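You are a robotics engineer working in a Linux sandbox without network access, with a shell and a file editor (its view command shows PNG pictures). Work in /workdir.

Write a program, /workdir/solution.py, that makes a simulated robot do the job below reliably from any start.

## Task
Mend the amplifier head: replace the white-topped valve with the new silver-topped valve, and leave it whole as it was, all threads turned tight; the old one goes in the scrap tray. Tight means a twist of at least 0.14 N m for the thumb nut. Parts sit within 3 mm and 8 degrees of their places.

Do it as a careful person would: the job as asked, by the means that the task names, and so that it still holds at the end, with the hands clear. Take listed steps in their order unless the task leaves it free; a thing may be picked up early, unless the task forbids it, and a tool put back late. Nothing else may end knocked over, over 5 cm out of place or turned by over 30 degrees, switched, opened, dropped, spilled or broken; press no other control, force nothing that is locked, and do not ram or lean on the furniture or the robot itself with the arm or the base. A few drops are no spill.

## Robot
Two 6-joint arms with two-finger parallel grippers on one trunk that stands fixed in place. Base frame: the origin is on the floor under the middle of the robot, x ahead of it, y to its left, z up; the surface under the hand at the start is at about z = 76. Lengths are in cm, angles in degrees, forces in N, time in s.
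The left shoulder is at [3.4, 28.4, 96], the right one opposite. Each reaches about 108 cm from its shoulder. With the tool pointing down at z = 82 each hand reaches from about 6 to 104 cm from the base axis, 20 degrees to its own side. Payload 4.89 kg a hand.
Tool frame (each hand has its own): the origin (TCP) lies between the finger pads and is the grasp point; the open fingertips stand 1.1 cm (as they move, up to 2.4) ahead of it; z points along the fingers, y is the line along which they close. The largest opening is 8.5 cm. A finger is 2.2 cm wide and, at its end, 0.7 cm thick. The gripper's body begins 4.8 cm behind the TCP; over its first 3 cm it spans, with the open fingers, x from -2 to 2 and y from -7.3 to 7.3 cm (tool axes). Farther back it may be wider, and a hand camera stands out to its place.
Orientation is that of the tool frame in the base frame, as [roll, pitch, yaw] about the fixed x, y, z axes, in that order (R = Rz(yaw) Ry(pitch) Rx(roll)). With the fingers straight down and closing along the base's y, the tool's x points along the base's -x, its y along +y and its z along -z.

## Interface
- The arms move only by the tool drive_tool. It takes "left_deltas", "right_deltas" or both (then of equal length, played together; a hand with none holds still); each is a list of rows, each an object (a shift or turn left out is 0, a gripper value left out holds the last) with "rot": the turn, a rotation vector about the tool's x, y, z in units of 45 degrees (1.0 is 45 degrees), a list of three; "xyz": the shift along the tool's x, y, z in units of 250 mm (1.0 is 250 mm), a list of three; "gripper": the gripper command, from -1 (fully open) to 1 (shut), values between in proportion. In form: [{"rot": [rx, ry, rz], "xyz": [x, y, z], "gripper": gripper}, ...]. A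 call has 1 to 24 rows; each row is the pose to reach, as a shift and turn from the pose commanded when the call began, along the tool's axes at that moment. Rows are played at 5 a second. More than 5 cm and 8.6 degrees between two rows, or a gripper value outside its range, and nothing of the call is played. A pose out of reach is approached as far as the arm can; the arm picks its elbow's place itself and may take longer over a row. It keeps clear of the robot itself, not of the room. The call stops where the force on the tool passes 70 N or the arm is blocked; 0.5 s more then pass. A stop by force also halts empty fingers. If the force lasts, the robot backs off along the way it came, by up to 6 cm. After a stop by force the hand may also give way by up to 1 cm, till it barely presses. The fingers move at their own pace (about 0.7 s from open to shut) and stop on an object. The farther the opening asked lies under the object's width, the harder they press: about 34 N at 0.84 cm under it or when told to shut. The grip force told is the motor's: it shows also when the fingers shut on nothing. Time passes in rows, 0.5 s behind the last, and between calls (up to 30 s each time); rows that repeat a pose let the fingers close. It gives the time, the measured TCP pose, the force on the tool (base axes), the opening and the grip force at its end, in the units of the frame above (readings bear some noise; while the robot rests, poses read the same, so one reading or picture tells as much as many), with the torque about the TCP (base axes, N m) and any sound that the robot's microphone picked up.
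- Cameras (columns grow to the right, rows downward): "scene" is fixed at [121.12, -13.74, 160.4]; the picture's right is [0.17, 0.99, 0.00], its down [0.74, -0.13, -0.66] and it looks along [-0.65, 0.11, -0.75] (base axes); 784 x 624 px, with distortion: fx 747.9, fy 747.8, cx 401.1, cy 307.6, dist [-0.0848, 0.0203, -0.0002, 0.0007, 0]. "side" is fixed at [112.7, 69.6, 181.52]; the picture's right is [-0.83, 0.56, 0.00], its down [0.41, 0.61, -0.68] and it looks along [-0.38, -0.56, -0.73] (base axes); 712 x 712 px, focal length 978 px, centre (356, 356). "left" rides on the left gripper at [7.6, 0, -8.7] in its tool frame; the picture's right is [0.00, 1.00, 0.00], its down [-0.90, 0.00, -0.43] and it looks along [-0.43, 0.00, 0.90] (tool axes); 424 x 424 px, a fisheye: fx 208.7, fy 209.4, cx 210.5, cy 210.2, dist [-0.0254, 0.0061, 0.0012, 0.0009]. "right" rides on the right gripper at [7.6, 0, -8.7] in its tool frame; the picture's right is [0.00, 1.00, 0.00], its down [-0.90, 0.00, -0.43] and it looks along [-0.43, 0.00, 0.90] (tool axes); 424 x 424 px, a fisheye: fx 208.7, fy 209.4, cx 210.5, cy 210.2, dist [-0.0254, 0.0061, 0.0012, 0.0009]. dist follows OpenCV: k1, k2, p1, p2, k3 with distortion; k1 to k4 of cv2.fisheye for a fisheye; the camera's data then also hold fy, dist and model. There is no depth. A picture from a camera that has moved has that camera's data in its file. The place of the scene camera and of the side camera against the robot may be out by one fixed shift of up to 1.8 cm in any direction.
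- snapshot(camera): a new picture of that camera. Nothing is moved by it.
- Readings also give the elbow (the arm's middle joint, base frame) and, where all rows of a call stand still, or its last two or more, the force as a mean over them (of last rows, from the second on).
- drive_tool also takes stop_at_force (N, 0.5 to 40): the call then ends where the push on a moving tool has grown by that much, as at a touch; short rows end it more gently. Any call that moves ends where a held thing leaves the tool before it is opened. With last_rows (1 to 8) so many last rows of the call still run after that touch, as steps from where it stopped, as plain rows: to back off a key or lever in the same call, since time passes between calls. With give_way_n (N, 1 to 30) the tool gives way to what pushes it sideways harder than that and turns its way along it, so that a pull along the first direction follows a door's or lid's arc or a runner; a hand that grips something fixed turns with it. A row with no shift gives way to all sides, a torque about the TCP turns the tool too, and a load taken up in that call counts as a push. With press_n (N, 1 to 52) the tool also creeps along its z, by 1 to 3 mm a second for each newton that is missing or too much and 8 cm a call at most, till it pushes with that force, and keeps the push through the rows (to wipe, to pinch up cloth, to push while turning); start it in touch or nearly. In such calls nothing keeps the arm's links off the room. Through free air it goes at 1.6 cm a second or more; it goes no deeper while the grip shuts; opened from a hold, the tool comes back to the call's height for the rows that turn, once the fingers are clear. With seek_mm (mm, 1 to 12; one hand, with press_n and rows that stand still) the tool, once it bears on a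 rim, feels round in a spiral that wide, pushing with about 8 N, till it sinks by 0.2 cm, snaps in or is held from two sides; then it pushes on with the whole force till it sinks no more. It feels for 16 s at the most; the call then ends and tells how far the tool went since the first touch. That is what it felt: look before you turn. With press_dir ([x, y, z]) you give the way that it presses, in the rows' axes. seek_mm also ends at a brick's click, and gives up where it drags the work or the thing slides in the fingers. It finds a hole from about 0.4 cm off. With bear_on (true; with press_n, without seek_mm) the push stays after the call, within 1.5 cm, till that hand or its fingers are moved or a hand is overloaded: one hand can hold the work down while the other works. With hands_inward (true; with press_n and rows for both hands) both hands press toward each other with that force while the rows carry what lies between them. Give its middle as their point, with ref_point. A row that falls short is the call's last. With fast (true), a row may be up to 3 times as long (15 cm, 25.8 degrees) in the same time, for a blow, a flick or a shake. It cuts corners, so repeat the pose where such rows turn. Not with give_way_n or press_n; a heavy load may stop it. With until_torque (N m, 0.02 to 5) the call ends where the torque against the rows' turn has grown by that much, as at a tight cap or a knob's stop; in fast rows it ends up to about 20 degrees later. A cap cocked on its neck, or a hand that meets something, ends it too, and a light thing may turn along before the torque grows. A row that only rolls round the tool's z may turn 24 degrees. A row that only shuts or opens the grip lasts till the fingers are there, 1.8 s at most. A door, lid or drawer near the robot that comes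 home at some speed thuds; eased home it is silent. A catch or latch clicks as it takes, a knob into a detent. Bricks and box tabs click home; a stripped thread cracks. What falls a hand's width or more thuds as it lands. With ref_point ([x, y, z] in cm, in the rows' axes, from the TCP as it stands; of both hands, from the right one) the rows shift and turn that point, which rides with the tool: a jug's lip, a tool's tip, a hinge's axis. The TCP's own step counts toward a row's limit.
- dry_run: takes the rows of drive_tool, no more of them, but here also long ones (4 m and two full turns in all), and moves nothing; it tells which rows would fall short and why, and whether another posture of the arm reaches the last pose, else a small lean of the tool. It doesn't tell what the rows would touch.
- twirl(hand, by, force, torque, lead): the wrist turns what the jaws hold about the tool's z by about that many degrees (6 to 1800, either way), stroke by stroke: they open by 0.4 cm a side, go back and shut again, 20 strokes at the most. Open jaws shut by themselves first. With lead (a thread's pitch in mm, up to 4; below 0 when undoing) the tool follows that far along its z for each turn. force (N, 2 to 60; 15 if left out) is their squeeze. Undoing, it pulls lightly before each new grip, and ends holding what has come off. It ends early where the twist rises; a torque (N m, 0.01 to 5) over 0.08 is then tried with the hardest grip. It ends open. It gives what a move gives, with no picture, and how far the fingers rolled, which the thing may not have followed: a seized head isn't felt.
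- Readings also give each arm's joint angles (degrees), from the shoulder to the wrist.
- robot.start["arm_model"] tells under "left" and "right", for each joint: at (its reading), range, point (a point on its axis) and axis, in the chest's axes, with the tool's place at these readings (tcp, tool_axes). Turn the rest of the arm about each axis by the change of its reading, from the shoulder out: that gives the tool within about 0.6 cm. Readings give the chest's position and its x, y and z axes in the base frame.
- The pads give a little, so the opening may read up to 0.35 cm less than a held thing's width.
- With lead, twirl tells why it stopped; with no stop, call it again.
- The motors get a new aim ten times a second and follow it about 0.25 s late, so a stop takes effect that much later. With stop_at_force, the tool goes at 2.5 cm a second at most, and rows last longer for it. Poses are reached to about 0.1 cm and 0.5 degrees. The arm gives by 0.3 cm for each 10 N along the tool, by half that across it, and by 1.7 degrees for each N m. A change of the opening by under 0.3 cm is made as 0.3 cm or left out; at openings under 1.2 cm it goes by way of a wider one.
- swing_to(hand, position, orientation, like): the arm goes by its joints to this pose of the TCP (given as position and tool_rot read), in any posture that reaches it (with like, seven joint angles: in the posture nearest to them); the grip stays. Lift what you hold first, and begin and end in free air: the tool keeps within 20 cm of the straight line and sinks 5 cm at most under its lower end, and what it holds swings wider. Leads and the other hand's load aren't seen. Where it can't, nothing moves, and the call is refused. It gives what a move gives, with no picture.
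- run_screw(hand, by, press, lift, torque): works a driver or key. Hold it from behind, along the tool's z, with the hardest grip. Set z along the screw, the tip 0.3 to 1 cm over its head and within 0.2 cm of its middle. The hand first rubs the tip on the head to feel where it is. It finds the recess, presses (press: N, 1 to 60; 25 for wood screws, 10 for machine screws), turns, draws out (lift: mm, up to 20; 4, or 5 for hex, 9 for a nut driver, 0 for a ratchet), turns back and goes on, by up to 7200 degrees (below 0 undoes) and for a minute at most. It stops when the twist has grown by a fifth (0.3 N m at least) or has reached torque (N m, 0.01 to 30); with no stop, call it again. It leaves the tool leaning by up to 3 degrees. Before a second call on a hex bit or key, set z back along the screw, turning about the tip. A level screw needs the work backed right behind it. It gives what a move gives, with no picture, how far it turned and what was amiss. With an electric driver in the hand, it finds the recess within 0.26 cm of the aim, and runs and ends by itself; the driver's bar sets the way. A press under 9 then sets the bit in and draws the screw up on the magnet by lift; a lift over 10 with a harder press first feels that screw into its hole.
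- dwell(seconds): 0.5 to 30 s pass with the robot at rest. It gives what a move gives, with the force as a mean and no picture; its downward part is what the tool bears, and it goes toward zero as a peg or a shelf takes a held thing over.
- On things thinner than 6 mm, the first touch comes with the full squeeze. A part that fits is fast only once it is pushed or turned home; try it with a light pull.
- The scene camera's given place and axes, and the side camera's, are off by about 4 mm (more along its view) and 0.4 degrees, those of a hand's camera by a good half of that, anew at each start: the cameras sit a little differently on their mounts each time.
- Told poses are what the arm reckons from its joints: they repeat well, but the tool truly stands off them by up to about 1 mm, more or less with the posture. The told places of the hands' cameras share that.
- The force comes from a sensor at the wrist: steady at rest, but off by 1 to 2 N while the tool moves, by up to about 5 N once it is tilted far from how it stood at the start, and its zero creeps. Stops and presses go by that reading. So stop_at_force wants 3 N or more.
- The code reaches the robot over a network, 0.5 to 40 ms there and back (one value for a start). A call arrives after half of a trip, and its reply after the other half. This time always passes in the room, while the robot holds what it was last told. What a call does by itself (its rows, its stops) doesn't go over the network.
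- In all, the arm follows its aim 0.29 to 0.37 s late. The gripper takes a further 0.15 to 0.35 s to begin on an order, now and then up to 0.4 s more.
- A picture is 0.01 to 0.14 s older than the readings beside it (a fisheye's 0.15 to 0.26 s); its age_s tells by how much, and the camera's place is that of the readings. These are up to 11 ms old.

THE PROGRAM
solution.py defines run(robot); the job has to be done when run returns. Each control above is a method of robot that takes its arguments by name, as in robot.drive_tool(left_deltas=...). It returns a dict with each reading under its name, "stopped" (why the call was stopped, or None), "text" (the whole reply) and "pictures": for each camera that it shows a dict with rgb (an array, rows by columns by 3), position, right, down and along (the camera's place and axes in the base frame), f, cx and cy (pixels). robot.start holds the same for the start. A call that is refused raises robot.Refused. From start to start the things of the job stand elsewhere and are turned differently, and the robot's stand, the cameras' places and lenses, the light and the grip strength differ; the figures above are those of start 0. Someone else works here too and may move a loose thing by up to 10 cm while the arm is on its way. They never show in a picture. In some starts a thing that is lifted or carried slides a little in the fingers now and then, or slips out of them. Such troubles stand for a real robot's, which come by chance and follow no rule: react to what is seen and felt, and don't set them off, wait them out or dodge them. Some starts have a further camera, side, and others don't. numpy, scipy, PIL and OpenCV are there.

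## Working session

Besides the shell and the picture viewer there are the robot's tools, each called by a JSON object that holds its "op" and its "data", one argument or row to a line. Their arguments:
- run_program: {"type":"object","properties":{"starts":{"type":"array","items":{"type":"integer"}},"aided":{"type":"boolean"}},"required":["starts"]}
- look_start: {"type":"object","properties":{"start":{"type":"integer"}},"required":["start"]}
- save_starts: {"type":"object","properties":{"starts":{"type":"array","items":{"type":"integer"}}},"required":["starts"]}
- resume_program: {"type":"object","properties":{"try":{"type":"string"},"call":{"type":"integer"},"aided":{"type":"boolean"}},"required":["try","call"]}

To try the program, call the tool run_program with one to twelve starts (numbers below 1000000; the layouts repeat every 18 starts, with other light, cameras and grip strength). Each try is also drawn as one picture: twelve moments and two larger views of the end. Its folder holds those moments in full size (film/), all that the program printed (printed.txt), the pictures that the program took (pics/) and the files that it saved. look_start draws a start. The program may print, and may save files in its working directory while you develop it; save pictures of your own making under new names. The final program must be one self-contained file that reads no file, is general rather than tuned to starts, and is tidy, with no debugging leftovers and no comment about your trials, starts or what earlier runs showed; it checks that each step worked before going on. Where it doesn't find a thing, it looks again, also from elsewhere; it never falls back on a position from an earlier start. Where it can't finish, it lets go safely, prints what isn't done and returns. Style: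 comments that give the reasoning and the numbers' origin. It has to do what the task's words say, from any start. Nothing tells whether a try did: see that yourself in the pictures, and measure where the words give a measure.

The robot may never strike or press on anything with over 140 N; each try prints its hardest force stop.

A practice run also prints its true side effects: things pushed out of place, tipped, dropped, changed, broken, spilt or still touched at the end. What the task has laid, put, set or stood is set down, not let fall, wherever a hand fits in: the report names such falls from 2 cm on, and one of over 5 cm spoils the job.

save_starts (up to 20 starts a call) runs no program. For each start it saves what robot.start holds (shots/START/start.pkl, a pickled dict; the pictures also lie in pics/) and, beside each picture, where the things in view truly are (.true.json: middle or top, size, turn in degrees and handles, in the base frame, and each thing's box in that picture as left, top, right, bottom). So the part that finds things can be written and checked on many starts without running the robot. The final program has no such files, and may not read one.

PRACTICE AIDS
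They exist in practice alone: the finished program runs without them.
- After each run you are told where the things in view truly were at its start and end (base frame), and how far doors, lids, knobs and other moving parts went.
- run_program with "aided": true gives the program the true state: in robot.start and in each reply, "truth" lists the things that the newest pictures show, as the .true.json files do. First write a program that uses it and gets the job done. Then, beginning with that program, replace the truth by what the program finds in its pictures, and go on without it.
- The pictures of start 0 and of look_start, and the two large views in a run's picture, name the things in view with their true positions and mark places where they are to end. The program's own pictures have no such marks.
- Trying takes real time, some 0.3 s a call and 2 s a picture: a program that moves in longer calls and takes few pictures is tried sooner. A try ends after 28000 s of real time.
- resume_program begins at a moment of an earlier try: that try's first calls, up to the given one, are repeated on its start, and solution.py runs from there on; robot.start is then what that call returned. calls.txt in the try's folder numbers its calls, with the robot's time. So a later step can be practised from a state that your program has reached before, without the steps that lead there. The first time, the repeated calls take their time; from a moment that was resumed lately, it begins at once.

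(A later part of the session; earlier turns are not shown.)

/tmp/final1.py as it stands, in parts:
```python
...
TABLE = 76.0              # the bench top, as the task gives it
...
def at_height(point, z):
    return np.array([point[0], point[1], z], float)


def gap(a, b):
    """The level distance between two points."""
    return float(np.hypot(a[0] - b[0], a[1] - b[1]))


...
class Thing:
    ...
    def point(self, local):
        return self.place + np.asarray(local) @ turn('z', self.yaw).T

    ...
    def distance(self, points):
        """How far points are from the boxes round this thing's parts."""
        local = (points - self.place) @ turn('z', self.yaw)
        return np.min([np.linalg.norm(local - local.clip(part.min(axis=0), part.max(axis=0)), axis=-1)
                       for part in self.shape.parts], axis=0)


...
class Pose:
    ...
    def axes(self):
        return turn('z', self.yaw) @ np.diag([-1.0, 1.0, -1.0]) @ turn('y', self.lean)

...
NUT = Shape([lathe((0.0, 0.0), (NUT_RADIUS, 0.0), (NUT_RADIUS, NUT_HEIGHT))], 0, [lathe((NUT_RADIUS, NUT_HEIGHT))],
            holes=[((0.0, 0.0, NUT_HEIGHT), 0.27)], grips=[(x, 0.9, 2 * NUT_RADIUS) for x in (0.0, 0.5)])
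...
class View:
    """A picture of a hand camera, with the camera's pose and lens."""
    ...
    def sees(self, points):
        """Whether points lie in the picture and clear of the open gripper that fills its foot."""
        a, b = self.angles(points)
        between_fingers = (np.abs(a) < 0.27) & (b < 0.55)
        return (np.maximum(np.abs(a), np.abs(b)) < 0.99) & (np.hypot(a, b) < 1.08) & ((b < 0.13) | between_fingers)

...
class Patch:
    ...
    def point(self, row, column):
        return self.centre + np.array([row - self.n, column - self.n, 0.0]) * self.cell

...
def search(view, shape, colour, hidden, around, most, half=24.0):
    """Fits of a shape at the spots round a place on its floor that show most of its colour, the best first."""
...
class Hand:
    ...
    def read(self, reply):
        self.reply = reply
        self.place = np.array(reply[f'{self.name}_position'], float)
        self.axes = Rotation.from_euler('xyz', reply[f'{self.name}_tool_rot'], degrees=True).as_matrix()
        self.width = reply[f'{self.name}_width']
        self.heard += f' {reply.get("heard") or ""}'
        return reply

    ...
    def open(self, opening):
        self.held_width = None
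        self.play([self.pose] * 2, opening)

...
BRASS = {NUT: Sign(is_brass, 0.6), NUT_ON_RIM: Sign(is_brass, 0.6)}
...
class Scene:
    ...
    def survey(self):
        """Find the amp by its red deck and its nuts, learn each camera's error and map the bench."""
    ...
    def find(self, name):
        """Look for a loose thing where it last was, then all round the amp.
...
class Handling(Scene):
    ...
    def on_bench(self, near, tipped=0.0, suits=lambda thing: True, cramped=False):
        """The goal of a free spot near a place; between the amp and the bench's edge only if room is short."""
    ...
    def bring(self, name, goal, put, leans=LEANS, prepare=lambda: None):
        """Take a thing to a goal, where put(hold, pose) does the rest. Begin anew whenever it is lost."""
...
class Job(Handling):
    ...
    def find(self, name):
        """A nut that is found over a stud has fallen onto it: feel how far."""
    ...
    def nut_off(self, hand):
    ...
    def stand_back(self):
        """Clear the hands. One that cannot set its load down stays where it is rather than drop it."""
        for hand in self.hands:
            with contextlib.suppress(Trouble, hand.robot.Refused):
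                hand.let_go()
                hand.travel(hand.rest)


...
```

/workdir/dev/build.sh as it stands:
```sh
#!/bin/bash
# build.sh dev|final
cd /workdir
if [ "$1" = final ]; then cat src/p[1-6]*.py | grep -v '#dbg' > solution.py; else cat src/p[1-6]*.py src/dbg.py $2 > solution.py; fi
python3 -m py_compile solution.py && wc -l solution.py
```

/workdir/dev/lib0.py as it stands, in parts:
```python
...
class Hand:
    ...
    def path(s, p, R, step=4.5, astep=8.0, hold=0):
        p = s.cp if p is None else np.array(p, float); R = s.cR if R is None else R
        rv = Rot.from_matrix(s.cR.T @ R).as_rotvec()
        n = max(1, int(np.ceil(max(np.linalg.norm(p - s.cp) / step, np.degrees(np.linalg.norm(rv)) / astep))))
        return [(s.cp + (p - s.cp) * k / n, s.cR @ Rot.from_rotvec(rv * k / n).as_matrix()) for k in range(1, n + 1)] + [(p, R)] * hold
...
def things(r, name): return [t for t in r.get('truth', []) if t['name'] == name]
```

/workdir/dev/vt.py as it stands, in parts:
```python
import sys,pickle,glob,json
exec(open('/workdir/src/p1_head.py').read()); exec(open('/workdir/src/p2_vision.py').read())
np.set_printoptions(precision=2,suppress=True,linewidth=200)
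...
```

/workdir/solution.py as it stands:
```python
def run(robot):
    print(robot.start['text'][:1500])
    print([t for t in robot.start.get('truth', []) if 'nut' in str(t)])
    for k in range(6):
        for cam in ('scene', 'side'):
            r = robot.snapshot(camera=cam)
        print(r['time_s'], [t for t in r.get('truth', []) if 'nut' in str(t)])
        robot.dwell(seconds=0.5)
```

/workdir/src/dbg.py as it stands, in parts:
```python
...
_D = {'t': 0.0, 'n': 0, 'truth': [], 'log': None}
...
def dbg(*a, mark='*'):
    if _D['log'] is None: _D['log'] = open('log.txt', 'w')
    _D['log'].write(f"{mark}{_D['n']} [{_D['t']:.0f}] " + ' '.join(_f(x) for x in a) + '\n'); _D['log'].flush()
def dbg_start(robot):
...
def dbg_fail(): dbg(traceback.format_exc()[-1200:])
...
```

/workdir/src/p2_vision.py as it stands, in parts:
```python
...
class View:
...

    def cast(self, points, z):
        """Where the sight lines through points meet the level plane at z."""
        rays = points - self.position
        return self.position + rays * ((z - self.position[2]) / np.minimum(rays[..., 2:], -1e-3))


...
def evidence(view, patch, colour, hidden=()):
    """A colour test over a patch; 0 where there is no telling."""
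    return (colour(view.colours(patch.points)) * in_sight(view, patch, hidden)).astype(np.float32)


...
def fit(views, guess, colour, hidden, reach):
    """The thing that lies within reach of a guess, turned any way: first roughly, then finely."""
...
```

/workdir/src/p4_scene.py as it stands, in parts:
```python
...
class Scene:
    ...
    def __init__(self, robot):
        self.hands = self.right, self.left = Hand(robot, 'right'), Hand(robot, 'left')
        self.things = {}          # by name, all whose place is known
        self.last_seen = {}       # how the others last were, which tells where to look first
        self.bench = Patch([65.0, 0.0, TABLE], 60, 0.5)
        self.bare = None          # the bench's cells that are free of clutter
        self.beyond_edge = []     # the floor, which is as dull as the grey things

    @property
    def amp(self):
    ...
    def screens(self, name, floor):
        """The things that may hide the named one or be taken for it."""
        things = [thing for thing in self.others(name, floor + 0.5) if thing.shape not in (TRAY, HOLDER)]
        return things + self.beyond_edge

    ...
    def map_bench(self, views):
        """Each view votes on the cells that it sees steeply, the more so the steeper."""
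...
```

```bash
cd /workdir && cp /tmp/final1.py solution.py && cat dev/off.py | head -60; cat runs/058_start123/pics/150_right.json; sed -n 95,205p src/p4_scene.py
```

```text
import sys,pickle,os
os.chdir('/tmp')
src=''.join(open(f'/workdir/src/{f}').read() for f in sorted(os.listdir('/workdir/src')) if f.startswith('p'))+open('/workdir/src/dbg.py').read()+open('/workdir/dev/pre.py').read()
exec(src)
class Fake:
    Refused=RuntimeError
    def __init__(s,n): s.start=pickle.load(open(f'/workdir/shots/{n}/start.pkl','rb'))
    drive_tool=snapshot=twirl=dwell=dry_run=None
def offline(run): return boot(Fake(int(run.split('start')[1])%18),run)
{"position": [95.18, -20.55, 103.96], "right": [-0.7091, -0.7051, -0.0057], "down": [-0.6377, 0.6377, 0.4321], "along": [-0.3011, 0.3099, -0.9018], "f": 208.7, "cx": 210.5, "cy": 210.2, "fy": 209.4, "dist": [-0.0254, 0.0061, 0.0012, 0.0009], "model": "fisheye", "age_s": 0.218}    # ---- at the start

    def survey(self):
        """Find the amp by its red deck and its nuts, learn each camera's error and map the bench."""
        nuts, views = self.find_nuts(), []
        for hand in self.hands:
            views += self.calibrate(hand, nuts)
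            nuts = hand.studs
        seats = [self.cage_seat(hand) for hand in self.hands]
        seat = replace(seats[0], place=(seats[0].place + seats[1].place) / 2, yaw=(seats[0].yaw + seats[1].yaw) / 2)
        self.things = {'chassis': Thing(CHASSIS, at_height(seat.place, TABLE), seat.yaw), 'cage': seat}
        for hand in self.hands:
            self.things[f'{hand.name} transformer'] = Thing(
                TRANSFORMERS[hand.name], seat.point([hand.side * 10.15, -1.3, 0]), seat.yaw)
            self.things[f'{hand.name} stud'] = Thing(STUD, at_height(hand.stud, DECK_TOP), seat.yaw)
            self.things[f'{hand.name} nut'] = Thing(NUT, hand.stud)
        for hand in self.hands[::-1]:
            for x, y, yaw in ((8, -12, -150), (26, 0, 0)):
                views.append(self.look_at(self.amp.point([x * hand.side, y, 0]), yaw * hand.side, hand=hand))
        self.map_bench(views)
        # The search for these begins beside the amp, at the places that were just looked over.
        self.last_seen = {'new valve': Thing(LYING_VALVE, self.amp.point([26, 0, 0])),
                          'tray': Thing(TRAY, self.amp.point([-26, 0, 0]))}

    def map_bench(self, views):
        """Each view votes on the cells that it sees steeply, the more so the steeper."""
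        votes = 0.0
        for view in views:
            slope = np.linalg.norm((self.bench.points - view.position)[..., :2], axis=-1) / (view.position[2] - TABLE)
            votes += evidence(view, self.bench, is_bench, self.things.values()) * (1.2 - slope).clip(0)
        self.bare = ndimage.binary_closing(votes > 0)
        edge = np.percentile((self.bench.points[self.bare] - self.amp.place) @ heading(self.amp.yaw + 90), 99) + 0.7
        self.beyond_edge = [replace(self.amp, shape=Shape([block(140.0, 50.0, 0.0, 0.0, y=edge + 25.0)]))]
        dbg('edge', edge); dbg_map(self) #dbg

    def find_nuts(self):
        for place in ((70, -8), (70, 20), (55, -30)):
            deck = find_deck(self.look_at(at_height(place, TABLE), height=TABLE + 32))
            for yaw, height in () if deck is None else ((0, 8), (-70, 6), (70, 6), (0, 12)):
                if nuts := find_nut_pair(self.look_at(deck, yaw, NUT_TOP + height, self.right), deck):
                    return nuts
        raise Trouble('the amplifier is not to be found')

    def calibrate(self, hand, nuts):
        """Look at the nuts from just over the hand's own, as the arm's error changes with its posture."""
        over = Pose(nuts[self.hands.index(hand)] + UP * 3.4)
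        views = [self.look_at(np.mean(nuts, axis=0), height=NUT_TOP + 8, hand=hand)]
        for turns in ((-135, -45, 45, 135), (90, 0, -90)):
            for turned in turns:
                hand.travel(hand.drawn_in(replace(over, yaw=hand.wrist(over)[0] + turned)), height=over.place[2])
                views.append(hand.look())
            if solved := solve_mount(views, nuts):
                hand.mount, hand.studs = solved
                dbg('mount', hand.name, hand.mount, hand.studs) #dbg
                return [view.mounted(hand.mount) for view in views]
        raise Trouble('the thumb nuts are not seen well enough')

    @staticmethod
    def cage_seat(hand):
        right, left = hand.studs
        return Thing(CAGE, at_height((right + left) / 2, DECK_TOP), bearing(left - right), seated=True)

    # ---- loose things

    def find(self, name):
        """Look for a loose thing where it last was, then all round the amp.

        At last a poorer fit will do where it was, as it may be leaning on something.
        """
        last = self.things.pop(name, None) or self.last_seen[name]
        ring = [self.amp.point([x, y, 0]) for x, y in ((0, 11), (0, -9), (20, 8), (-20, 8), (20, -12), (-20, -12),
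                                                      (38, 0), (-36, 0), (0, -24))]
        places = [last.place] + sorted(ring, key=lambda place: gap(place, last.place))
        for place, strictness in [(place, 1.0) for place in places] + [(last.place, 0.7)]:
            view = self.look_at(place, self.away_from_amp(place))
            floors = {TABLE} | {self.things[shelf].top for shelf in SHELVES if shelf in self.things}
            guesses = [guess for floor in floors for guess in self.spot(name, view, floor, strictness=strictness)
                       if abs(self.floor_under(guess.place) - floor) < 0.1
                       and (strictness == 1 or gap(guess.place, place) < 10)]
            dbg('find', name, [(dbg_shape(g), g.place, g.yaw, g.score) for g in guesses]) #dbg
            guesses.sort(key=lambda guess: guess.score / SIGNS[name][guess.shape].least - gap(guess.place, place) / 40)
            while guesses:
                guess = guesses.pop()
                if thing := self.confirm(name, guess, strictness):
                    # Of the yaws that look alike, the one nearest to the last is the likeliest.
                    turned = wrap(thing.yaw - last.yaw, thing.shape.period or 360)
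                    self.things[name] = replace(thing, yaw=last.yaw + turned)
                    dbg_truth(name, thing) #dbg
                    return self.things[name]
                guesses = [other for other in guesses if gap(other.place, guess.place) > 3]
        raise Trouble(f'the {name} is not to be found')

    def confirm(self, name, guess, strictness):
        """Look from two sides: only the right shape at the right height fits both views in one place."""
        signs, yaw = SIGNS[name], self.away_from_amp(guess.place)
        views = [self.look_at(guess.place, yaw + turned, max(TRAVEL_HEIGHT, guess.top + 11)) for turned in (-45, 45)]
        fits = [self.sight(name, views, Thing(shape, guess.place)) for shape in signs]
        dbg('confirm', [(dbg_shape(f), f.place, f.yaw, f.score) for f in fits]) #dbg
        fits = [thing for thing in fits if thing.score > strictness * signs[thing.shape].least]
        return max(fits, key=lambda thing: thing.score, default=None)

    def sight(self, name, views, guess):
        """The named thing as the views show it near a guess; with no score if it is the wrong valve."""
        thing = fit(views, guess, SIGNS[name][guess.shape].colour, self.screens(name, guess.place[2]), 6.0)
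        if thing.shape is LYING_VALVE:
            thing = top_end_first(views, thing)
        if STANDING_VALVE in SIGNS[name]:
            dbg('  whiteness', [whiteness(view, thing) for view in views]) #dbg
            if (np.mean([whiteness(view, thing) for view in views]) > WHITE) != (name == 'old valve'):
                return replace(thing, score=0.0)
        return thing
```

```bash
cd /workdir && nproc && cat > dev/y1.py <<'EOF'
import sys, glob, json, os, pickle
exec(open('/tmp/final1.py').read())
from PIL import Image
from multiprocessing import Pool
cv2.setNumThreads(1)
def load(run):
    out = []
    for f in sorted(glob.glob(f'/workdir/runs/{run}/pics/*.json')):
        b = os.path.basename(f)
        if b.startswith('000') or not ('left' in b or 'right' in b) or 'true' in b: continue
        p = json.load(open(f)); p['rgb'] = np.array(Image.open(f[:-5] + '.png').convert('RGB'))
        out.append((b[:-5], View(p)))
    return out
def work(run):
    vs = load(run)
    cands = []
    for n, v in vs:
        if v.position[2] < TABLE + 27 or v.axes[2, 2] > -0.8: continue
        for shape in BRASS:
            for t in search(v, shape, is_brass, (), at_height(v.position, TABLE), 6):
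                if t.score > 0.55: cands.append((n, shape is NUT, t.place, t.score))
    return run, cands
if __name__ == '__main__':
    runs = [os.path.basename(r) for r in sorted(glob.glob('/workdir/runs/05[68]_start*'))]
    with Pool(4) as p: res = dict(p.map(work, runs))
    pickle.dump(res, open('/tmp/cands.pkl', 'wb'))
    for run, c in res.items():
        seen = []
        for n, flat, place, score in sorted(c, key=lambda e: -e[3]):
            if any(gap(place, s) < 3 for s in seen): continue
            seen.append(place)
        print(run, len(c), [tuple(np.round(s[:2]).astype(int).tolist()) for s in seen][:12])
EOF
time timeout 550 python3 dev/y1.py
```

```text
2
056_start108 54 [(75, -9), (94, -16), (77, -4), (107, -13), (54, 16), (96, -26), (105, -6), (72, 23), (75, 24), (112, -3), (72, 19), (78, 11)]
056_start109 44 [(85, -5), (104, -11), (89, -3), (87, 0), (63, 12), (115, -1), (85, 8), (90, 14), (78, 5), (88, 10), (84, 12)]
056_start110 58 [(66, 22), (85, -1), (78, -2), (99, -21), (80, -14), (82, -9), (50, 12), (98, -25), (72, -3), (68, 17), (93, -9), (81, 0)]
056_start111 45 [(71, -14), (90, -20), (71, -9), (100, -11), (102, -18), (76, 4), (72, 1), (92, -30), (70, 5), (67, 22), (73, -19), (75, 12)]
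056_start112 39 [(75, -16), (56, -9), (60, -4), (85, -6), (54, 25), (49, 12), (87, -13), (51, 26), (57, -14), (57, 6), (57, 10), (93, -3)]
056_start113 44 [(74, 25), (79, -5), (76, -9), (81, 27), (78, 16), (77, 12), (94, -25), (74, 5), (59, 19)]
056_start114 31 [(69, -5), (97, -13), (94, -7), (86, -16), (86, -25), (30, -21), (64, -5), (65, 7), (62, 11), (67, -14), (70, 16), (67, -9)]
056_start115 71 [(84, -16), (65, 2), (66, -9), (86, -25), (97, -13), (43, 11), (66, -4), (95, -6), (69, 6), (64, 5), (67, -14), (64, 11)]
056_start116 53 [(80, 19), (112, 12), (81, -15), (66, 14), (99, -21), (84, 21), (83, -10), (61, 14), (84, 3), (82, -19), (79, 2), (99, -29)]
056_start117 109 [(77, 17), (99, -21), (99, -29), (66, 22), (80, -15), (111, 12), (88, 22), (76, 23), (67, 19), (98, 1), (105, 18), (115, 12)]
056_start118 47 [(77, 31), (99, -11), (81, -4), (114, 30), (86, 32), (83, 1), (99, -20), (112, -8), (109, -2), (112, 22), (78, 27), (79, 12)]
056_start119 81 [(85, 18), (104, -22), (92, 22), (85, -14), (110, 18), (89, 13), (94, 13), (100, -32), (86, -11), (104, -30), (77, 2), (99, 45)]
058_start120 22 [(90, -6), (74, 5), (71, 1), (69, 34), (71, 9), (92, -14), (100, 4), (70, 15)]
058_start121 43 [(71, -5), (90, -11), (101, -7), (100, -1), (73, -1), (45, -3), (66, 32), (69, 10), (70, 2), (90, -19), (73, 14), (43, -23)]
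058_start122 48 [(89, 24), (104, -16), (86, -10), (88, 27), (88, -5), (77, 3), (93, -9), (105, -24), (88, -15), (62, 24), (79, -1), (114, -7)]
058_start123 82 [(96, -21), (76, -14), (105, -12), (107, -18), (96, -30), (79, -12), (78, 3), (89, -9), (81, 4), (47, -11), (66, -13), (48, -29)]
058_start124 28 [(107, -18), (105, -11), (80, -9), (89, -7), (96, -21), (71, 16), (77, -12), (54, 15), (96, -30), (79, 4), (77, -19), (54, 2)]
058_start125 36 [(84, -22), (66, -15), (66, -10), (88, -45), (64, 18), (64, -11), (67, -18), (65, 0), (69, 3), (80, -33), (40, -11), (82, -26)]
058_start126 91 [(75, 23), (75, 20), (75, -10), (77, -6), (94, -16), (61, 27), (53, 15), (82, 28), (100, 24), (61, 19), (56, 27), (89, -4)]
058_start127 47 [(86, -4), (104, -11), (63, 12), (114, -2), (82, 9), (87, 1), (91, 18), (89, -1), (75, 31), (106, -20), (76, 26), (84, 12)]
058_start128 48 [(100, -21), (81, -14), (82, -10), (85, 1), (110, -12), (82, -1), (73, 15), (56, -7), (85, -12), (107, -27), (83, 8), (83, -19)]
058_start129 48 [(69, 20), (90, -21), (71, -14), (72, -10), (90, -30), (50, 23), (55, 22), (71, 3), (73, -19), (97, -45)]
058_start130 36 [(74, -16), (56, -9), (59, -3), (87, -13), (69, -40), (84, -6), (49, 13), (57, -14), (74, -24), (57, 6), (58, 8), (69, -2)]
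058_start131 26 [(76, -9), (80, -5), (74, 25), (89, -3), (75, 6), (77, 12), (80, 17), (54, 27), (105, -7), (78, -13), (90, -28)]
real	0m42.533s
user	1m22.744s
sys	0m0.751s
```

```bash
cd /workdir && cat > dev/y2.py <<'EOF'
exec(open('/workdir/dev/y1.py').read().split("if __name__")[0])
res = pickle.load(open('/tmp/cands.pkl', 'rb'))
def old(first, thing, reach):
    steep = sorted((v for v in first if v.sees(thing.points).all()), key=lambda v: gap(v.position, thing.place) / (v.position[2] - TABLE))[:3]
    return [max(fit([v], Thing(s, thing.place), is_brass, (), reach).score for s in BRASS) for v in steep], [gap(v.position, thing.place) / (v.position[2] - TABLE) for v in steep]
def work2(run):
    vs = load(run)
    first = [v for n, v in vs[:16]]
    amp = np.mean([v.position for n, v in vs[3:7]], axis=0)   # over the right nut
    amp[1] += 5.4
    out, seen = [], []
    for n, flat, place, score in sorted(res[run], key=lambda e: -e[3]):
        if score < 0.6 or any(gap(place, s) < 3 for s in seen): continue
        if abs(place[1] - amp[1]) < 18 and place[0] - amp[0] < 12: continue
        seen.append(place)
        sc, sl = old(first, Thing(NUT, place), 1.5)
        out.append((n, np.round(place[:2] - amp[:2]).astype(int).tolist(), round(score, 2), np.round(sc, 2).tolist(), np.round(sl[:1], 1).tolist()))
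    rng = np.random.default_rng(0); null = []
    for _ in range(25):
        p = np.array([amp[0] + rng.uniform(-10, 25), amp[1] + rng.uniform(-35, 35), TABLE])
        if abs(p[1] - amp[1]) < 15 and p[0] - amp[0] < 8: continue
        sc, _ = old(first, Thing(NUT, p), 1.5)
        null.append(max(sc, default=0))
    return run, out, null
if __name__ == '__main__':
    with Pool(2) as p: r = p.map(work2, list(res))
    for run, out, null in r:
        if run[-3:] in ('108', '111', '117', '119', '123', '126', '129'):
            print(run)
            for o in out: print('   ', *o)
    null = np.concatenate([x[2] for x in r]); print(len(null), np.percentile(null, [50, 80, 90, 95, 98]).round(2))
EOF
time timeout 570 python3 dev/y2.py
```

```text
056_start108
    241_right [21, -16] 0.78 [0.62, 0.6, 0.46] [0.2]
    064_right [34, -13] 0.67 [0.65, 0.62, 0.58] [0.5]
    064_right [23, -26] 0.63 [0.62, 0.63, 0.62] [0.4]
    055_left [32, -7] 0.62 [0.64, 0.62, 0.57] [0.4]
056_start111
    242_right [22, -15] 0.77 [0.6, 0.46, 0.66] [0.2]
    055_left [32, -6] 0.64 [0.62, 0.64, 0.65] [0.4]
    064_right [33, -13] 0.63 [0.63, 0.65, 0.64] [0.5]
056_start117
    366_left [-2, 21] 0.95 [0.85, 0.92, 0.84] [0.2]
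    236_right [20, -17] 0.73 [0.64, 0.71, 0.57] [0.2]
    063_right [21, -25] 0.73 [0.73, 0.65, 0.61] [0.4]
    058_left [-13, 27] 0.73 [0.73, 0.43, 0.67] [0.2]
    076_left [33, 17] 0.71 [0.61, 0.43, 0.63] [0.6]
    288_left [10, 27] 0.71 [0.55, 0.52, 0.47] [0.4]
    288_left [-3, 27] 0.69 [0.63, 0.62, 0.39] [0.1]
    076_left [-12, 23] 0.68 [0.64, 0.48, 0.41] [0.2]
    054_left [19, 5] 0.66 [0.66, 0.5, 0.39] [0.3]
    076_left [26, 23] 0.65 [0.59, 0.48, 0.52] [0.5]
    291_left [36, 16] 0.65 [0.39, 0.57, 0.47] [1.0]
    233_right [3, 21] 0.64 [0.41, 0.35, 0.58] [0.3]
    072_left [-18, 28] 0.63 [0.64, 0.41, 0.59] [0.3]
    243_right [-1, -36] 0.62 [0.34, 0.35, 0.27] [0.3]
    072_left [-19, 24] 0.62 [0.53, 0.39, 0.45] [0.4]
056_start119
    080_left [1, 23] 0.93 [0.84, 0.87, 0.93] [0.2]
    267_right [21, -17] 0.74 [0.61, 0.71, 0.42] [0.3]
    077_left [8, 27] 0.73 [0.56, 0.71, 0.47] [0.3]
    055_left [26, 23] 0.68 [0.65, 0.54, 0.46] [0.9]
    357_left [6, 18] 0.67 [0.47, 0.31, 0.39] [0.1]
    064_right [17, -28] 0.63 [0.63, 0.43, 0.55] [0.5]
058_start123
    171_right [22, -17] 0.74 [0.62, 0.51, 0.68] [0.2]
    144_left [31, -8] 0.71 [0.63, 0.69, 0.63] [0.4]
    055_left [34, -13] 0.65 [0.64, 0.7, 0.61] [0.5]
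    154_right [23, -25] 0.62 [0.58, 0.53, 0.71] [0.4]
058_start126
    033_left [2, 23] 0.9 [0.82, 0.81, 0.83] [0.2]
    409_left [2, 20] 0.86 [0.77, 0.42, 0.41] [0.3]
    244_right [21, -16] 0.72 [0.54, 0.46, 0.47] [0.2]
    058_left [-12, 27] 0.69 [0.7, 0.31, 0.57] [0.2]
    307_left [9, 28] 0.66 [0.54, 0.46, 0.17] [0.4]
    076_left [27, 24] 0.63 [0.61, 0.26, 0.19] [0.4]
    058_left [-12, 19] 0.61 [0.61, 0.32, 0.5] [0.3]
    058_left [-17, 27] 0.61 [0.62, 0.15, 0.43] [0.3]
    266_right [15, -4] 0.6 [0.43, 0.39, 0.36] [0.2]
058_start129
    234_right [0, 25] 0.92 [0.84, 0.63, 0.82] [0.2]
    240_right [21, -16] 0.75 [0.56, 0.29, 0.66] [0.2]
    064_right [21, -24] 0.62 [0.62, 0.61, 0.5] [0.4]
    073_left [-18, 28] 0.6 [0.5, 0.38, 0.37] [0.3]
552 [0.12 0.34 0.43 0.49 0.58]
real	0m26.912s
user	0m52.017s
sys	0m0.426s
```

```bash
cd /workdir && cp -r src /tmp/src_final1 && python3 - <<'EOF'
p='src/p4_scene.py'; s=open(p).read()
def rep(a,b):
    global s
    assert s.count(a)==1,(a,s.count(a)); s=s.replace(a,b)
rep("""        self.beyond_edge = []     # the floor, which is as dull as the grey things
""","""        self.beyond_edge = []     # the floor, which is as dull as the grey things
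        self.at_first = [], []    # the views from before anything was moved, and what was in their way
""")
rep("""        self.map_bench(views)
""","""        self.map_bench(views)
        self.at_first = views, self.screens(None, TABLE)
""")
rep("""            slope = np.linalg.norm((self.bench.points - view.position)[..., :2], axis=-1) / (view.position[2] - TABLE)
            votes += evidence(view, self.bench, is_bench, self.things.values()) * (1.2 - slope).clip(0)
""","""            weight = (1.2 - view.slope(self.bench.points)).clip(0)
            votes += evidence(view, self.bench, is_bench, self.things.values()) * weight
""")
rep('''with no score if it is the wrong valve."""''','''with no score if it only looks like it."""''')
rep("""                return replace(thing, score=0.0)
        return thing
""","""                return replace(thing, score=0.0)
        if thing.shape in BRASS and thing.place[2] < TABLE + 0.5 and self.is_false_nut(thing):
            return replace(thing, score=0.0)
        return thing

    def is_false_nut(self, nut):
        \"\"\"Whether a nut on the bench is the holder's hole, or some brassy odd that lay there all along.

        Such a one fitted at least three quarters as well in the first views; bare wood about half at most.
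        \"\"\"
        if 'holder' in self.things and self.things['holder'].distance(nut.place + UP) == 0:
            return True
        views, hidden = self.at_first
        views = sorted((view for view in views if view.sees(nut.points).all()), key=lambda view: view.slope(nut.place))
        dbg('  false nut?', nut.place, nut.score, [fit([view], Thing(shape, nut.place), is_brass, hidden, 1.5).score for view in views[:3] for shape in BRASS]) #dbg
        return any(fit([view], Thing(shape, nut.place), is_brass, hidden, 1.5).score > 0.7 * nut.score
                   for view in views[:3] for shape in BRASS)
""")
open(p,'w').write(s)
p='src/p2_vision.py'; s=open(p).read()
rep('''    def cast(self, points, z):''','''    def slope(self, points):
        """How far points lie to the side for each cm that they lie below the camera."""
        rays = points - self.position
        return np.hypot(rays[..., 0], rays[..., 1]) / -rays[..., 2]

    def cast(self, points, z):''')
open(p,'w').write(s)
EOF
dev/build.sh dev; cat dev/pre.py; cat dev/lg; cat dev/short.sh; cat dev/x7.py
```

```text
1750 solution.py

def boot(robot, run):
    dbg_start(robot)
    if 'arm_model' not in robot.start: robot.start['arm_model']=pickle.load(open('/workdir/shots/0/start.pkl','rb'))['arm_model']
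    robot.start.setdefault('chest position',[0,0,96])
    job=Job(robot)
    st=pickle.load(open(f'/workdir/runs/{run}/state.pkl','rb'))
    job.bare=st['bare']
    for k,(s,p,y) in st['things'].items():
        job.things[k]=Thing(TRANSFORMERS[k.split()[0]] if "transformer" in k else globals()[s],p,y,seated=k=="cage")
    for h,(m,s) in zip(job.hands,st['hands']): h.mount,h.studs=m,s
    rel=(job.bench.points-job.amp.place)@heading(job.amp.yaw+90)
    job.bare&=rel<19
    job.beyond_edge=[replace(job.amp, shape=Shape([block(140.0, 50.0, 0.0, 0.0, y=19.5 + 25.0)]))]
    log=open(f'/workdir/runs/{run}/log.txt').read()
    import re
    nf=[float(x) for x in re.findall(r'nut felt (\S+)',log)]
    job.nut_height=dict(zip((job.left,job.right),nf))
    m=re.search(r'cage felt \((\S+) (\S+)\)',log)
    if m: job.cage_height={job.right:float(m.group(1)),job.left:float(m.group(2))}
    m=re.search(r'white -1=(\S+) 1=(\S+)',log)
    if m: job.socket_end=-1 if float(m.group(1))>float(m.group(2)) else 1
    return job
def go(job, steps):
    try:
        for s in steps: dbg('STEP'); s()
        print('done')
    except Exception as e: dbg_fail(); print('FAIL',repr(e))
    job.stand_back(); dbg_end(job)
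def show(robot, tag, names=('thumb',), cam='scene'):
    robot.snapshot(camera=cam)
    print(tag,[(t['name'][:7],np.array(t['centre']),t['yaw'],t['tilt']) for t in _D['truth'] if 'centre' in t and t['name'].startswith(names)])
#!/bin/bash
grep '^[*!+]' runs/$1/log.txt | grep -v "whiteness" | cut -c1-${2:-230}
#!/bin/bash
sed 's/ m=\[[^]]*\]//; s/ q=\[[^]]*\]//; s/stop=stopped in row [0-9]* ([a-z]* hand): \(.\{20\}\).*/STOP \1/; s/ stop=None//' | cut -c1-170
def run(robot):
    job = boot(robot, '034_start36')
    for h in job.hands: h.studs = np.array([[73.5, -5.4, 90.1], [73.5, 5.4, 90.1]])
    def yaw(h):
        robot.snapshot(camera='scene')
        return [t['yaw'] for t in _D['truth'] if t['name'].startswith('thumb') and gap(t['centre'], h.stud) < 1]
    for h, way in ((job.left, -1), (job.right, 1)):
        job.use(h).travel(Pose(h.stud + UP * 6), 3.6); job.grip_nut_at(h, CAGE_TOP)
        m0 = h.reply[h.name + '_moment'][2]; print(h.name, 'way', way, 'before', yaw(h))
        h.grasp(2.2); m0 = h.reply[h.name + '_moment'][2]
        out = []
        for k in range(8):
            h.play([replace(h.pose, yaw=h.pose.yaw + way * 0.7)] * 3)
            out.append((round(h.reply[h.name + '_moment'][2] - m0, 2), yaw(h)))
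            if abs(out[-1][0]) > 0.3: break
        print(out); h.release(3.6)
    job.stand_back()
```

```bash
cd /workdir && cat > dev/y3.py <<'EOF'
def run(robot):
    dbg_start(robot)
    job = Job(robot)
    job.survey(); job.find('new valve'); job.nut_off(job.left)
    shelf = job.things['left nut']
    try:
        for x, y in ((-12, -16), (17, -9), (30, 4), (3, 11), (-18, -8)):
            job.bring('left nut', job.on_bench(job.amp.point([x, y, 0]), cramped=True), job.set_down, [0])
            put = job.things.pop('left nut'); job.last_seen['left nut'] = shelf
            t = _D['t']
            got = job.find('left nut')
            print((x, y), put.place, got.place, round(got.score, 2), 'miss', round(gap(put.place, got.place), 2), 's', round(_D['t'] - t))
    except Trouble as e:
        print('trouble', e); dbg_fail()
    job.stand_back()
EOF
dev/build.sh dev dev/y3.py
```

```text
1765 solution.py
```

{"op": "run_program", "data": {
  "starts": [117,119,123,126],
  "aided": true
}}

```text
start 117: the program ran to its end; ended at 319 s after 149 calls; force stops 0; side effects: none; picture: runs/060_start117/film.png
truly, at the start (base frame, cm): valve cage middle [78.5, -5.0, 85.0], turned -90.0 degrees; silver-topped valve middle [78.5, -2.8, 84.2], turned -90.0 degrees; silver-topped valve middle [84.1, 20.7, 77.6], turned -179.0 degrees; thumb nut middle [78.5, 0.4, 89.5], turned -90.0 degrees; thumb nut middle [78.5, -10.4, 89.5], turned -90.0 degrees; white-topped valve middle [78.5, -7.2, 84.2], turned -90.0 degrees; scrap top [82.9, -27.8, 76.4], turned -88.0 degrees; scrap tray middle [82.9, -27.8, 77.4], turned -88.0 degrees; valve holder middle [76.7, 15.4, 77.0], turned -110.0 degrees
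truly, at the end (base frame, cm): valve cage middle [78.5, -5.0, 85.0], turned -90.0 degrees; silver-topped valve middle [78.5, -2.8, 84.2], turned -90.0 degrees; silver-topped valve middle [84.1, 20.7, 77.6], turned -179.0 degrees; thumb nut middle [87.5, 4.5, 76.5], turned -125.0 degrees; thumb nut middle [78.5, -10.4, 89.5], turned -90.0 degrees; white-topped valve middle [78.5, -7.2, 84.2], turned -90.0 degrees; scrap top [82.9, -27.8, 76.4], turned -88.0 degrees
(-12, -16) [87.5  4.5 76. ] [87.61  4.61 76.  ] 0.97 miss 0.16 s 27
trouble the left nut lies where the fingers do not fit

start 119: the program ran to its end; ended at 640 s after 350 calls; force stops 0; side effects: none; picture: runs/060_start119/film.png
truly, at the start (base frame, cm): valve cage middle [83.5, -5.0, 85.0], turned -90.0 degrees; silver-topped valve middle [83.5, -2.8, 84.2], turned -90.0 degrees; silver-topped valve middle [75.3, 17.6, 77.5], turned -165.0 degrees; thumb nut middle [83.5, 0.4, 89.5], turned -90.0 degrees; thumb nut middle [83.5, -10.4, 89.5], turned -90.0 degrees; white-topped valve middle [83.5, -7.2, 84.2], turned -90.0 degrees; scrap top [88.7, -31.6, 76.4], turned -81.0 degrees
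truly, at the end (base frame, cm): valve cage middle [83.5, -5.0, 85.0], turned -90.0 degrees; silver-topped valve middle [83.5, -2.8, 84.2], turned -90.0 degrees; silver-topped valve middle [75.3, 17.6, 77.5], turned -165.0 degrees; thumb nut middle [92.0, -21.1, 76.5], turned -119.0 degrees; thumb nut middle [83.5, -10.4, 89.5], turned -90.0 degrees; white-topped valve middle [83.5, -7.2, 84.2], turned -90.0 degrees; scrap top [88.7, -31.6, 76.4], turned -81.0 degrees
(-12, -16) [ 74.  -16.5  76. ] [ 74.   -16.52  76.  ] 0.94 miss 0.02 s 29
(17, -9) [78.5 10.5 76. ] [78.62 10.39 76.  ] 0.77 miss 0.16 s 23
(30, 4) [80.  25.5 76. ] [80.13 25.32 76.  ] 0.95 miss 0.22 s 14
(3, 11) [72.5 -1.5 76. ] [72.31 -1.31 76.  ] 0.94 miss 0.27 s 29
(-18, -8) [ 92. -21.  76.] [ 92.03 -21.04  76.  ] 0.86 miss 0.05 s 48

start 123: the program ran to its end; ended at 580 s after 308 calls; force stops 0; side effects: none; picture: runs/060_start123/film.png
truly, at the start (base frame, cm): valve cage middle [73.5, -5.0, 85.0], turned -90.0 degrees; silver-topped valve middle [73.5, -2.8, 84.2], turned -90.0 degrees; silver-topped valve middle [68.9, 18.4, 77.5], turned 158.0 degrees; thumb nut middle [73.5, 0.4, 89.5], turned -90.0 degrees; thumb nut middle [73.5, -10.4, 89.5], turned -90.0 degrees; white-topped valve middle [73.5, -7.2, 84.2], turned -90.0 degrees; scrap top [73.4, -30.2, 76.4], turned -91.0 degrees; valve holder middle [74.7, 21.6, 77.0], turned -83.0 degrees; scrap tray middle [73.4, -30.2, 77.4], turned -91.0 degrees; amp head middle [72.8, -5.0, 83.1], turned -90.0 degrees
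truly, at the end (base frame, cm): valve cage middle [73.5, -5.0, 85.0], turned -90.0 degrees; silver-topped valve middle [73.5, -2.8, 84.2], turned -90.0 degrees; silver-topped valve middle [68.9, 18.4, 77.5], turned 158.0 degrees; thumb nut middle [81.3, -22.5, 76.5], turned 113.0 degrees; thumb nut middle [73.5, -10.4, 89.5], turned -90.0 degrees; white-topped valve middle [73.5, -7.2, 84.2], turned -90.0 degrees; scrap top [73.4, -30.2, 76.4], turned -91.0 degrees; scrap tray middle [73.4, -30.2, 77.4], turned -91.0 degrees
(-12, -16) [74.  13.5 76. ] [73.99 13.69 76.  ] 0.9 miss 0.19 s 14
(17, -9) [83. 12. 76.] [83.03 11.97 76.  ] 0.92 miss 0.05 s 28
(30, 4) [69.5 27.  76. ] [69.4  26.93 76.  ] 0.89 miss 0.12 s 16
(3, 11) [62.  -1.5 76. ] [62.25 -1.57 76.  ] 0.96 miss 0.26 s 29
(-18, -8) [ 81.5 -22.5  76. ] [ 81.39 -22.53  76.  ] 0.91 miss 0.11 s 63

start 126: the program ran to its end; ended at 725 s after 379 calls; force stops 0; side effects: none; picture: runs/060_start126/film.png
truly, at the start (base frame, cm): valve cage middle [73.5, 0.0, 85.0], turned -90.0 degrees; silver-topped valve middle [73.5, 2.2, 84.2], turned -90.0 degrees; silver-topped valve middle [75.7, 27.7, 77.5], turned -65.0 degrees; thumb nut middle [73.5, 5.4, 89.5], turned -90.0 degrees; thumb nut middle [73.5, -5.4, 89.5], turned -90.0 degrees; white-topped valve middle [73.5, -2.2, 84.2], turned -90.0 degrees; scrap top [73.6, -27.0, 76.4], turned -98.0 degrees; valve holder middle [74.7, 22.4, 77.0], turned -80.0 degrees; amp head middle [72.8, 0.0, 83.1], turned -90.0 degrees; scrap tray middle [73.6, -27.0, 77.4], turned -98.0 degrees
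truly, at the end (base frame, cm): valve cage middle [73.5, 0.0, 85.0], turned -90.0 degrees; silver-topped valve middle [73.5, 2.2, 84.2], turned -90.0 degrees; silver-topped valve middle [75.7, 27.7, 77.5], turned -65.0 degrees; thumb nut middle [74.0, -16.7, 76.5], turned -83.0 degrees; thumb nut middle [73.5, -5.4, 89.5], turned -90.0 degrees; white-topped valve middle [73.5, -2.2, 84.2], turned -90.0 degrees; scrap top [73.6, -27.0, 76.4], turned -98.0 degrees
truly, parts that move: amp gain knob turns from 0 (shut) to 300 (open) degrees: 90 at the start, 90 to 90 on the way, 90 at the end; polisher switch turns from -24 (shut) to 24 (open) degrees: -24 at the start, -24 to -24 on the way, -24 at the end
(-12, -16) [83.  -4.5 76. ] [82.96 -4.49 76.  ] 0.78 miss 0.04 s 40
(17, -9) [83.   4.5 76. ] [83.13  4.52 76.  ] 0.94 miss 0.13 s 38
(30, 4) [69.5 30.  76. ] [69.53 30.09 76.  ] 0.96 miss 0.09 s 30
(3, 11) [62.  3. 76.] [62.09  2.98 76.  ] 0.89 miss 0.09 s 18
(-18, -8) [ 74.  -16.5  76. ] [ 73.92 -16.77  76.  ] 0.76 miss 0.28 s 194
```

```bash
cd /workdir && for s in 117 119 123 126; do echo == $s; grep -h "false nut" runs/060_start$s/log.txt | cut -c1-170; done; echo; dev/lg 060_start117 200 | tail -22; echo; grep -n "LOST\|again" runs/060_start1*/log.txt | cut -c1-160
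```

```text
== 117
*147 [312]   false nut? [87.61  4.61 76.  ] 0.97 (0.00 0.00 0.00 0.00 0.00 0.00)
*147 [312]   false nut? [87.58  4.77 76.  ] 0.86 (0.00 0.00 0.00 0.00 0.00 0.00)
== 119
*152 [313]   false nut? [ 74.   -16.52  76.  ] 0.94 (0.02 0.03 0.11 0.11 0.09 0.10)
*152 [313]   false nut? [ 73.87 -16.19  76.  ] 0.82 (0.02 0.02 0.11 0.11 0.09 0.10)
*182 [366]   false nut? [78.62 10.39 76.  ] 0.77 (0.01 0.03 0.13 0.16 0.02 0.05)
*182 [366]   false nut? [78.17 10.55 76.  ] 0.67 (0.01 0.02 0.13 0.15 0.04 0.06)
*202 [396]   false nut? [78.61 10.44 76.  ] 0.78 (0.01 0.03 0.12 0.15 0.02 0.05)
*202 [396]   false nut? [78.64 10.71 76.  ] 0.67 (0.03 0.03 0.13 0.15 0.07 0.08)
*228 [433]   false nut? [78.82 10.48 76.  ] 0.72 (0.01 0.03 0.13 0.15 0.03 0.05)
*228 [433]   false nut? [78.95 10.34 76.  ] 0.63 (0.01 0.03 0.13 0.15 0.01 0.05)
*242 [454]   false nut? [78.76 10.45 76.  ] 0.72 (0.01 0.03 0.13 0.15 0.03 0.05)
*242 [454]   false nut? [78.49 10.6  76.  ] 0.63 (0.02 0.03 0.13 0.15 0.05 0.07)
*270 [497]   false nut? [80.13 25.32 76.  ] 0.95 (0.00 0.00 0.00 0.00 0.02 0.02)
*270 [497]   false nut? [80.18 25.21 76.  ] 0.84 (0.00 0.00 0.00 0.00 0.03 0.03)
*305 [554]   false nut? [72.31 -1.31 76.  ] 0.94 (0.08 0.10 0.08 0.10 0.05 0.09)
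*305 [554]   false nut? [72.32 -1.09 76.  ] 0.83 (0.02 0.05 0.03 0.07 0.00 0.04)
*348 [633]   false nut? [ 92.03 -21.04  76.  ] 0.86 (0.05 0.12 0.08 0.14 0.00 0.00)
*348 [633]   false nut? [ 92.09 -20.68  76.  ] 0.77 (0.04 0.11 0.08 0.13 0.00 0.00)
== 123
*151 [293]   false nut? [73.99 13.69 76.  ] 0.90 (0.00 0.00 0.00 0.00 0.00 0.00)
*151 [293]   false nut? [73.93 13.62 76.  ] 0.81 (0.00 0.00 0.00 0.00 0.00 0.00)
*181 [346]   false nut? [83.03 11.97 76.  ] 0.92 (0.00 0.00 0.00 0.00 0.00 0.00)
*181 [346]   false nut? [83.03 11.99 76.  ] 0.85 (0.00 0.00 0.00 0.00 0.00 0.00)
*209 [392]   false nut? [69.4  26.93 76.  ] 0.89 (0.00 0.04 0.08 0.15 0.12 0.21)
*209 [392]   false nut? [69.34 26.85 76.  ] 0.80 (0.00 0.05 0.09 0.16 0.12 0.20)
*230 [420]   false nut? [78.67 28.39 76.  ] 0.87 (0.00 0.00 0.00 0.00 0.00 0.01)
*230 [420]   false nut? [78.68 28.4  76.  ] 0.78 (0.00 0.00 0.00 0.00 0.00 0.02)
*261 [480]   false nut? [62.25 -1.57 76.  ] 0.96 (0.00 0.00 0.00 0.00 0.00 0.00)
*261 [480]   false nut? [62.28 -1.6  76.  ] 0.85 (0.00 0.00 0.00 0.00 0.00 0.00)
*295 [546]   false nut? [106.87 -18.24  76.  ] 0.56 (0.58 0.63 0.66 0.70 0.74 0.78)
*295 [546]   false nut? [106.88 -17.82  76.  ] 0.60 (0.58 0.63 0.67 0.71 0.71 0.79)
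*306 [573]   false nut? [ 81.39 -22.53  76.  ] 0.91 (0.05 0.08 0.12 0.16 0.12 0.12)
*306 [573]   false nut? [ 81.52 -22.24  76.  ] 0.81 (0.05 0.06 0.06 0.12 0.06 0.11)
== 126
*159 [305]   false nut? [82.96 -4.49 76.  ] 0.78 (0.10 0.13 0.14 0.20 0.10 0.14)
*159 [305]   false nut? [82.92 -4.06 76.  ] 0.70 (0.10 0.13 0.14 0.20 0.10 0.14)
*194 [378]   false nut? [83.13  4.52 76.  ] 0.94 (0.00 0.00 0.00 0.00 0.00 0.00)
*194 [378]   false nut? [83.13  4.79 76.  ] 0.84 (0.00 0.00 0.00 0.00 0.00 0.00)
*231 [446]   false nut? [69.53 30.09 76.  ] 0.96 (0.00 0.00 0.00 0.03 0.00 0.02)
*231 [446]   false nut? [69.67 30.17 76.  ] 0.84 (0.00 0.00 0.00 0.03 0.00 0.04)
*259 [492]   false nut? [62.09  2.98 76.  ] 0.89 (0.16 0.32 0.07 0.12 0.18 0.28)
*259 [492]   false nut? [61.93  3.16 76.  ] 0.80 (0.16 0.23 0.07 0.09 0.16 0.18)
*297 [562]   false nut? [104.98  17.09  76.  ] 0.29 (0.39 0.61 0.20 0.14 0.28 0.33)
*297 [562]   false nut? [105.53  16.75  76.  ] 0.34 (0.42 0.67 0.20 0.14 0.28 0.33)
*309 [590]   false nut? [ 90.57 -23.63  76.  ] 0.53 (0.21 0.26 0.23 0.27 0.28 0.25)
*309 [590]   false nut? [ 95.88 -25.29  76.  ] 0.58 (0.53 0.61 0.54 0.56 0.52 0.61)
*351 [674]   false nut? [ 94.29 -25.4   76.  ] 0.49 (0.53 0.61 0.54 0.57 0.51 0.61)
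*351 [674]   false nut? [ 95.84 -25.25  76.  ] 0.57 (0.53 0.60 0.54 0.56 0.51 0.62)
*377 [718]   false nut? [ 73.92 -16.77  76.  ] 0.76 (0.14 0.22 0.03 0.06 0.07 0.15)
*377 [718]   false nut? [ 73.8 -16.3  76. ] 0.67 (0.14 0.22 0.03 0.06 0.07 0.15)

*54 [96] edge 19.70
*58 [103] find new valve ((LYING_VALVE [83.9  20.84 76.  ] 234.56 0.68) (STANDING_VALVE [84.02 23.22 76.  ] 0.00 0.73))
*64 [114] confirm ((LYING_VALVE [84.02 20.86 76.  ] 235.27 0.76) (STANDING_VALVE [85.98 22.61 76.  ] 0.00 0.34))
*64 [114]   truth new valve [84.02 20.86 76.  ] 235.27 (([84.1 20.7 77.6] -179.00 92))
*68 [123] nut felt 92.55
!73 [139] l [78.45  0.42 91.59] o=None w=3.27 gf=0.1 f=[0.0, 0.3, 0.2] m=0.0 by=-120 fingers rolled=-120.00 strokes=2 
!104 [239] l [78.5   0.37 92.64] o=None w=2.16 gf=37.8 f=[0.3, 0.3, -0.4] m=-0.02 by=-900 fingers rolled=-360.00 strokes=3 it has come off its thread and is still held
*106 [240] carry left nut left [78.5   0.37 92.64] -> [79.82  5.17 88.7 ] 89.93 0.00 lowest max 91.64 7
+110 [245]    held carried thumb nu [-0.02  0.03  0.01] w=2.16 yaw -36 tilt 0 hand 90 0
*112 [249] set down [0.01 0.03 0.03]
*121 [262] take left nut [79.82  5.17 86.15] 275.33 -> [79.86  5.21 86.15] 275.33 0.92 left -84.67 0
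*121 [262]   truth left nut [79.86  5.21 86.15] 275.33 (([79.8  5.2 86.7] -36.00 0))
+126 [270]    held grasp thumb nu [ 0.04 -0.01  0.1 ] w=2.19 yaw -35 tilt 0 hand -85 0
*126 [270] carry left nut left [79.86  5.21 88.7 ] -> [87.5   4.5  78.55] -174.67 0.00 lowest max 87.64 14
+130 [276]    held carried thumb nu [0.1  0.   0.11] w=2.19 yaw -125 tilt 1 hand -175 0
*132 [281] set down [ 0.02  0.   -0.07]
*139 [289] find left nut ((NUT [87.59  4.62 76.  ] 0.00 0.96) (NUT [76.19 15.44 76.  ] 0.00 0.84) (NUT [62.26 17.48 76.  ] 0.00 0.68) (NUT_ON_RIM [76.76 15.8  76.  ] -5.88 0.82) (NUT_ON_RIM [87.69  4.
*147 [312]   false nut? [87.61  4.61 76.  ] 0.97 (0.00 0.00 0.00 0.00 0.00 0.00)
*147 [312]   false nut? [87.58  4.77 76.  ] 0.86 (0.00 0.00 0.00 0.00 0.00 0.00)
*147 [312] confirm ((NUT [87.61  4.61 76.  ] 0.00 0.97) (NUT_ON_RIM [87.58  4.77 76.  ] 92.80 0.86))
*147 [312]   truth left nut [87.61  4.61 76.  ] 0.00 (([87.5  4.5 76.5] -125.00 0))
*147 [312] Traceback (most recent call last):

runs/060_start119/log.txt:222:*186 [372] again left nut the left nut is not where it was
runs/060_start119/log.txt:258:*212 [411] LOST left [78.68 10.48 80.08] 0.00
runs/060_start119/log.txt:261:*214 [414] again left nut it has slipped out of the fingers
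runs/060_start119/log.txt:286:*232 [440] again left nut the left nut is not where it was
runs/060_start123/log.txt:268:*220 [407] again left nut the fingers closed to 0.0 cm, not on the thing
```

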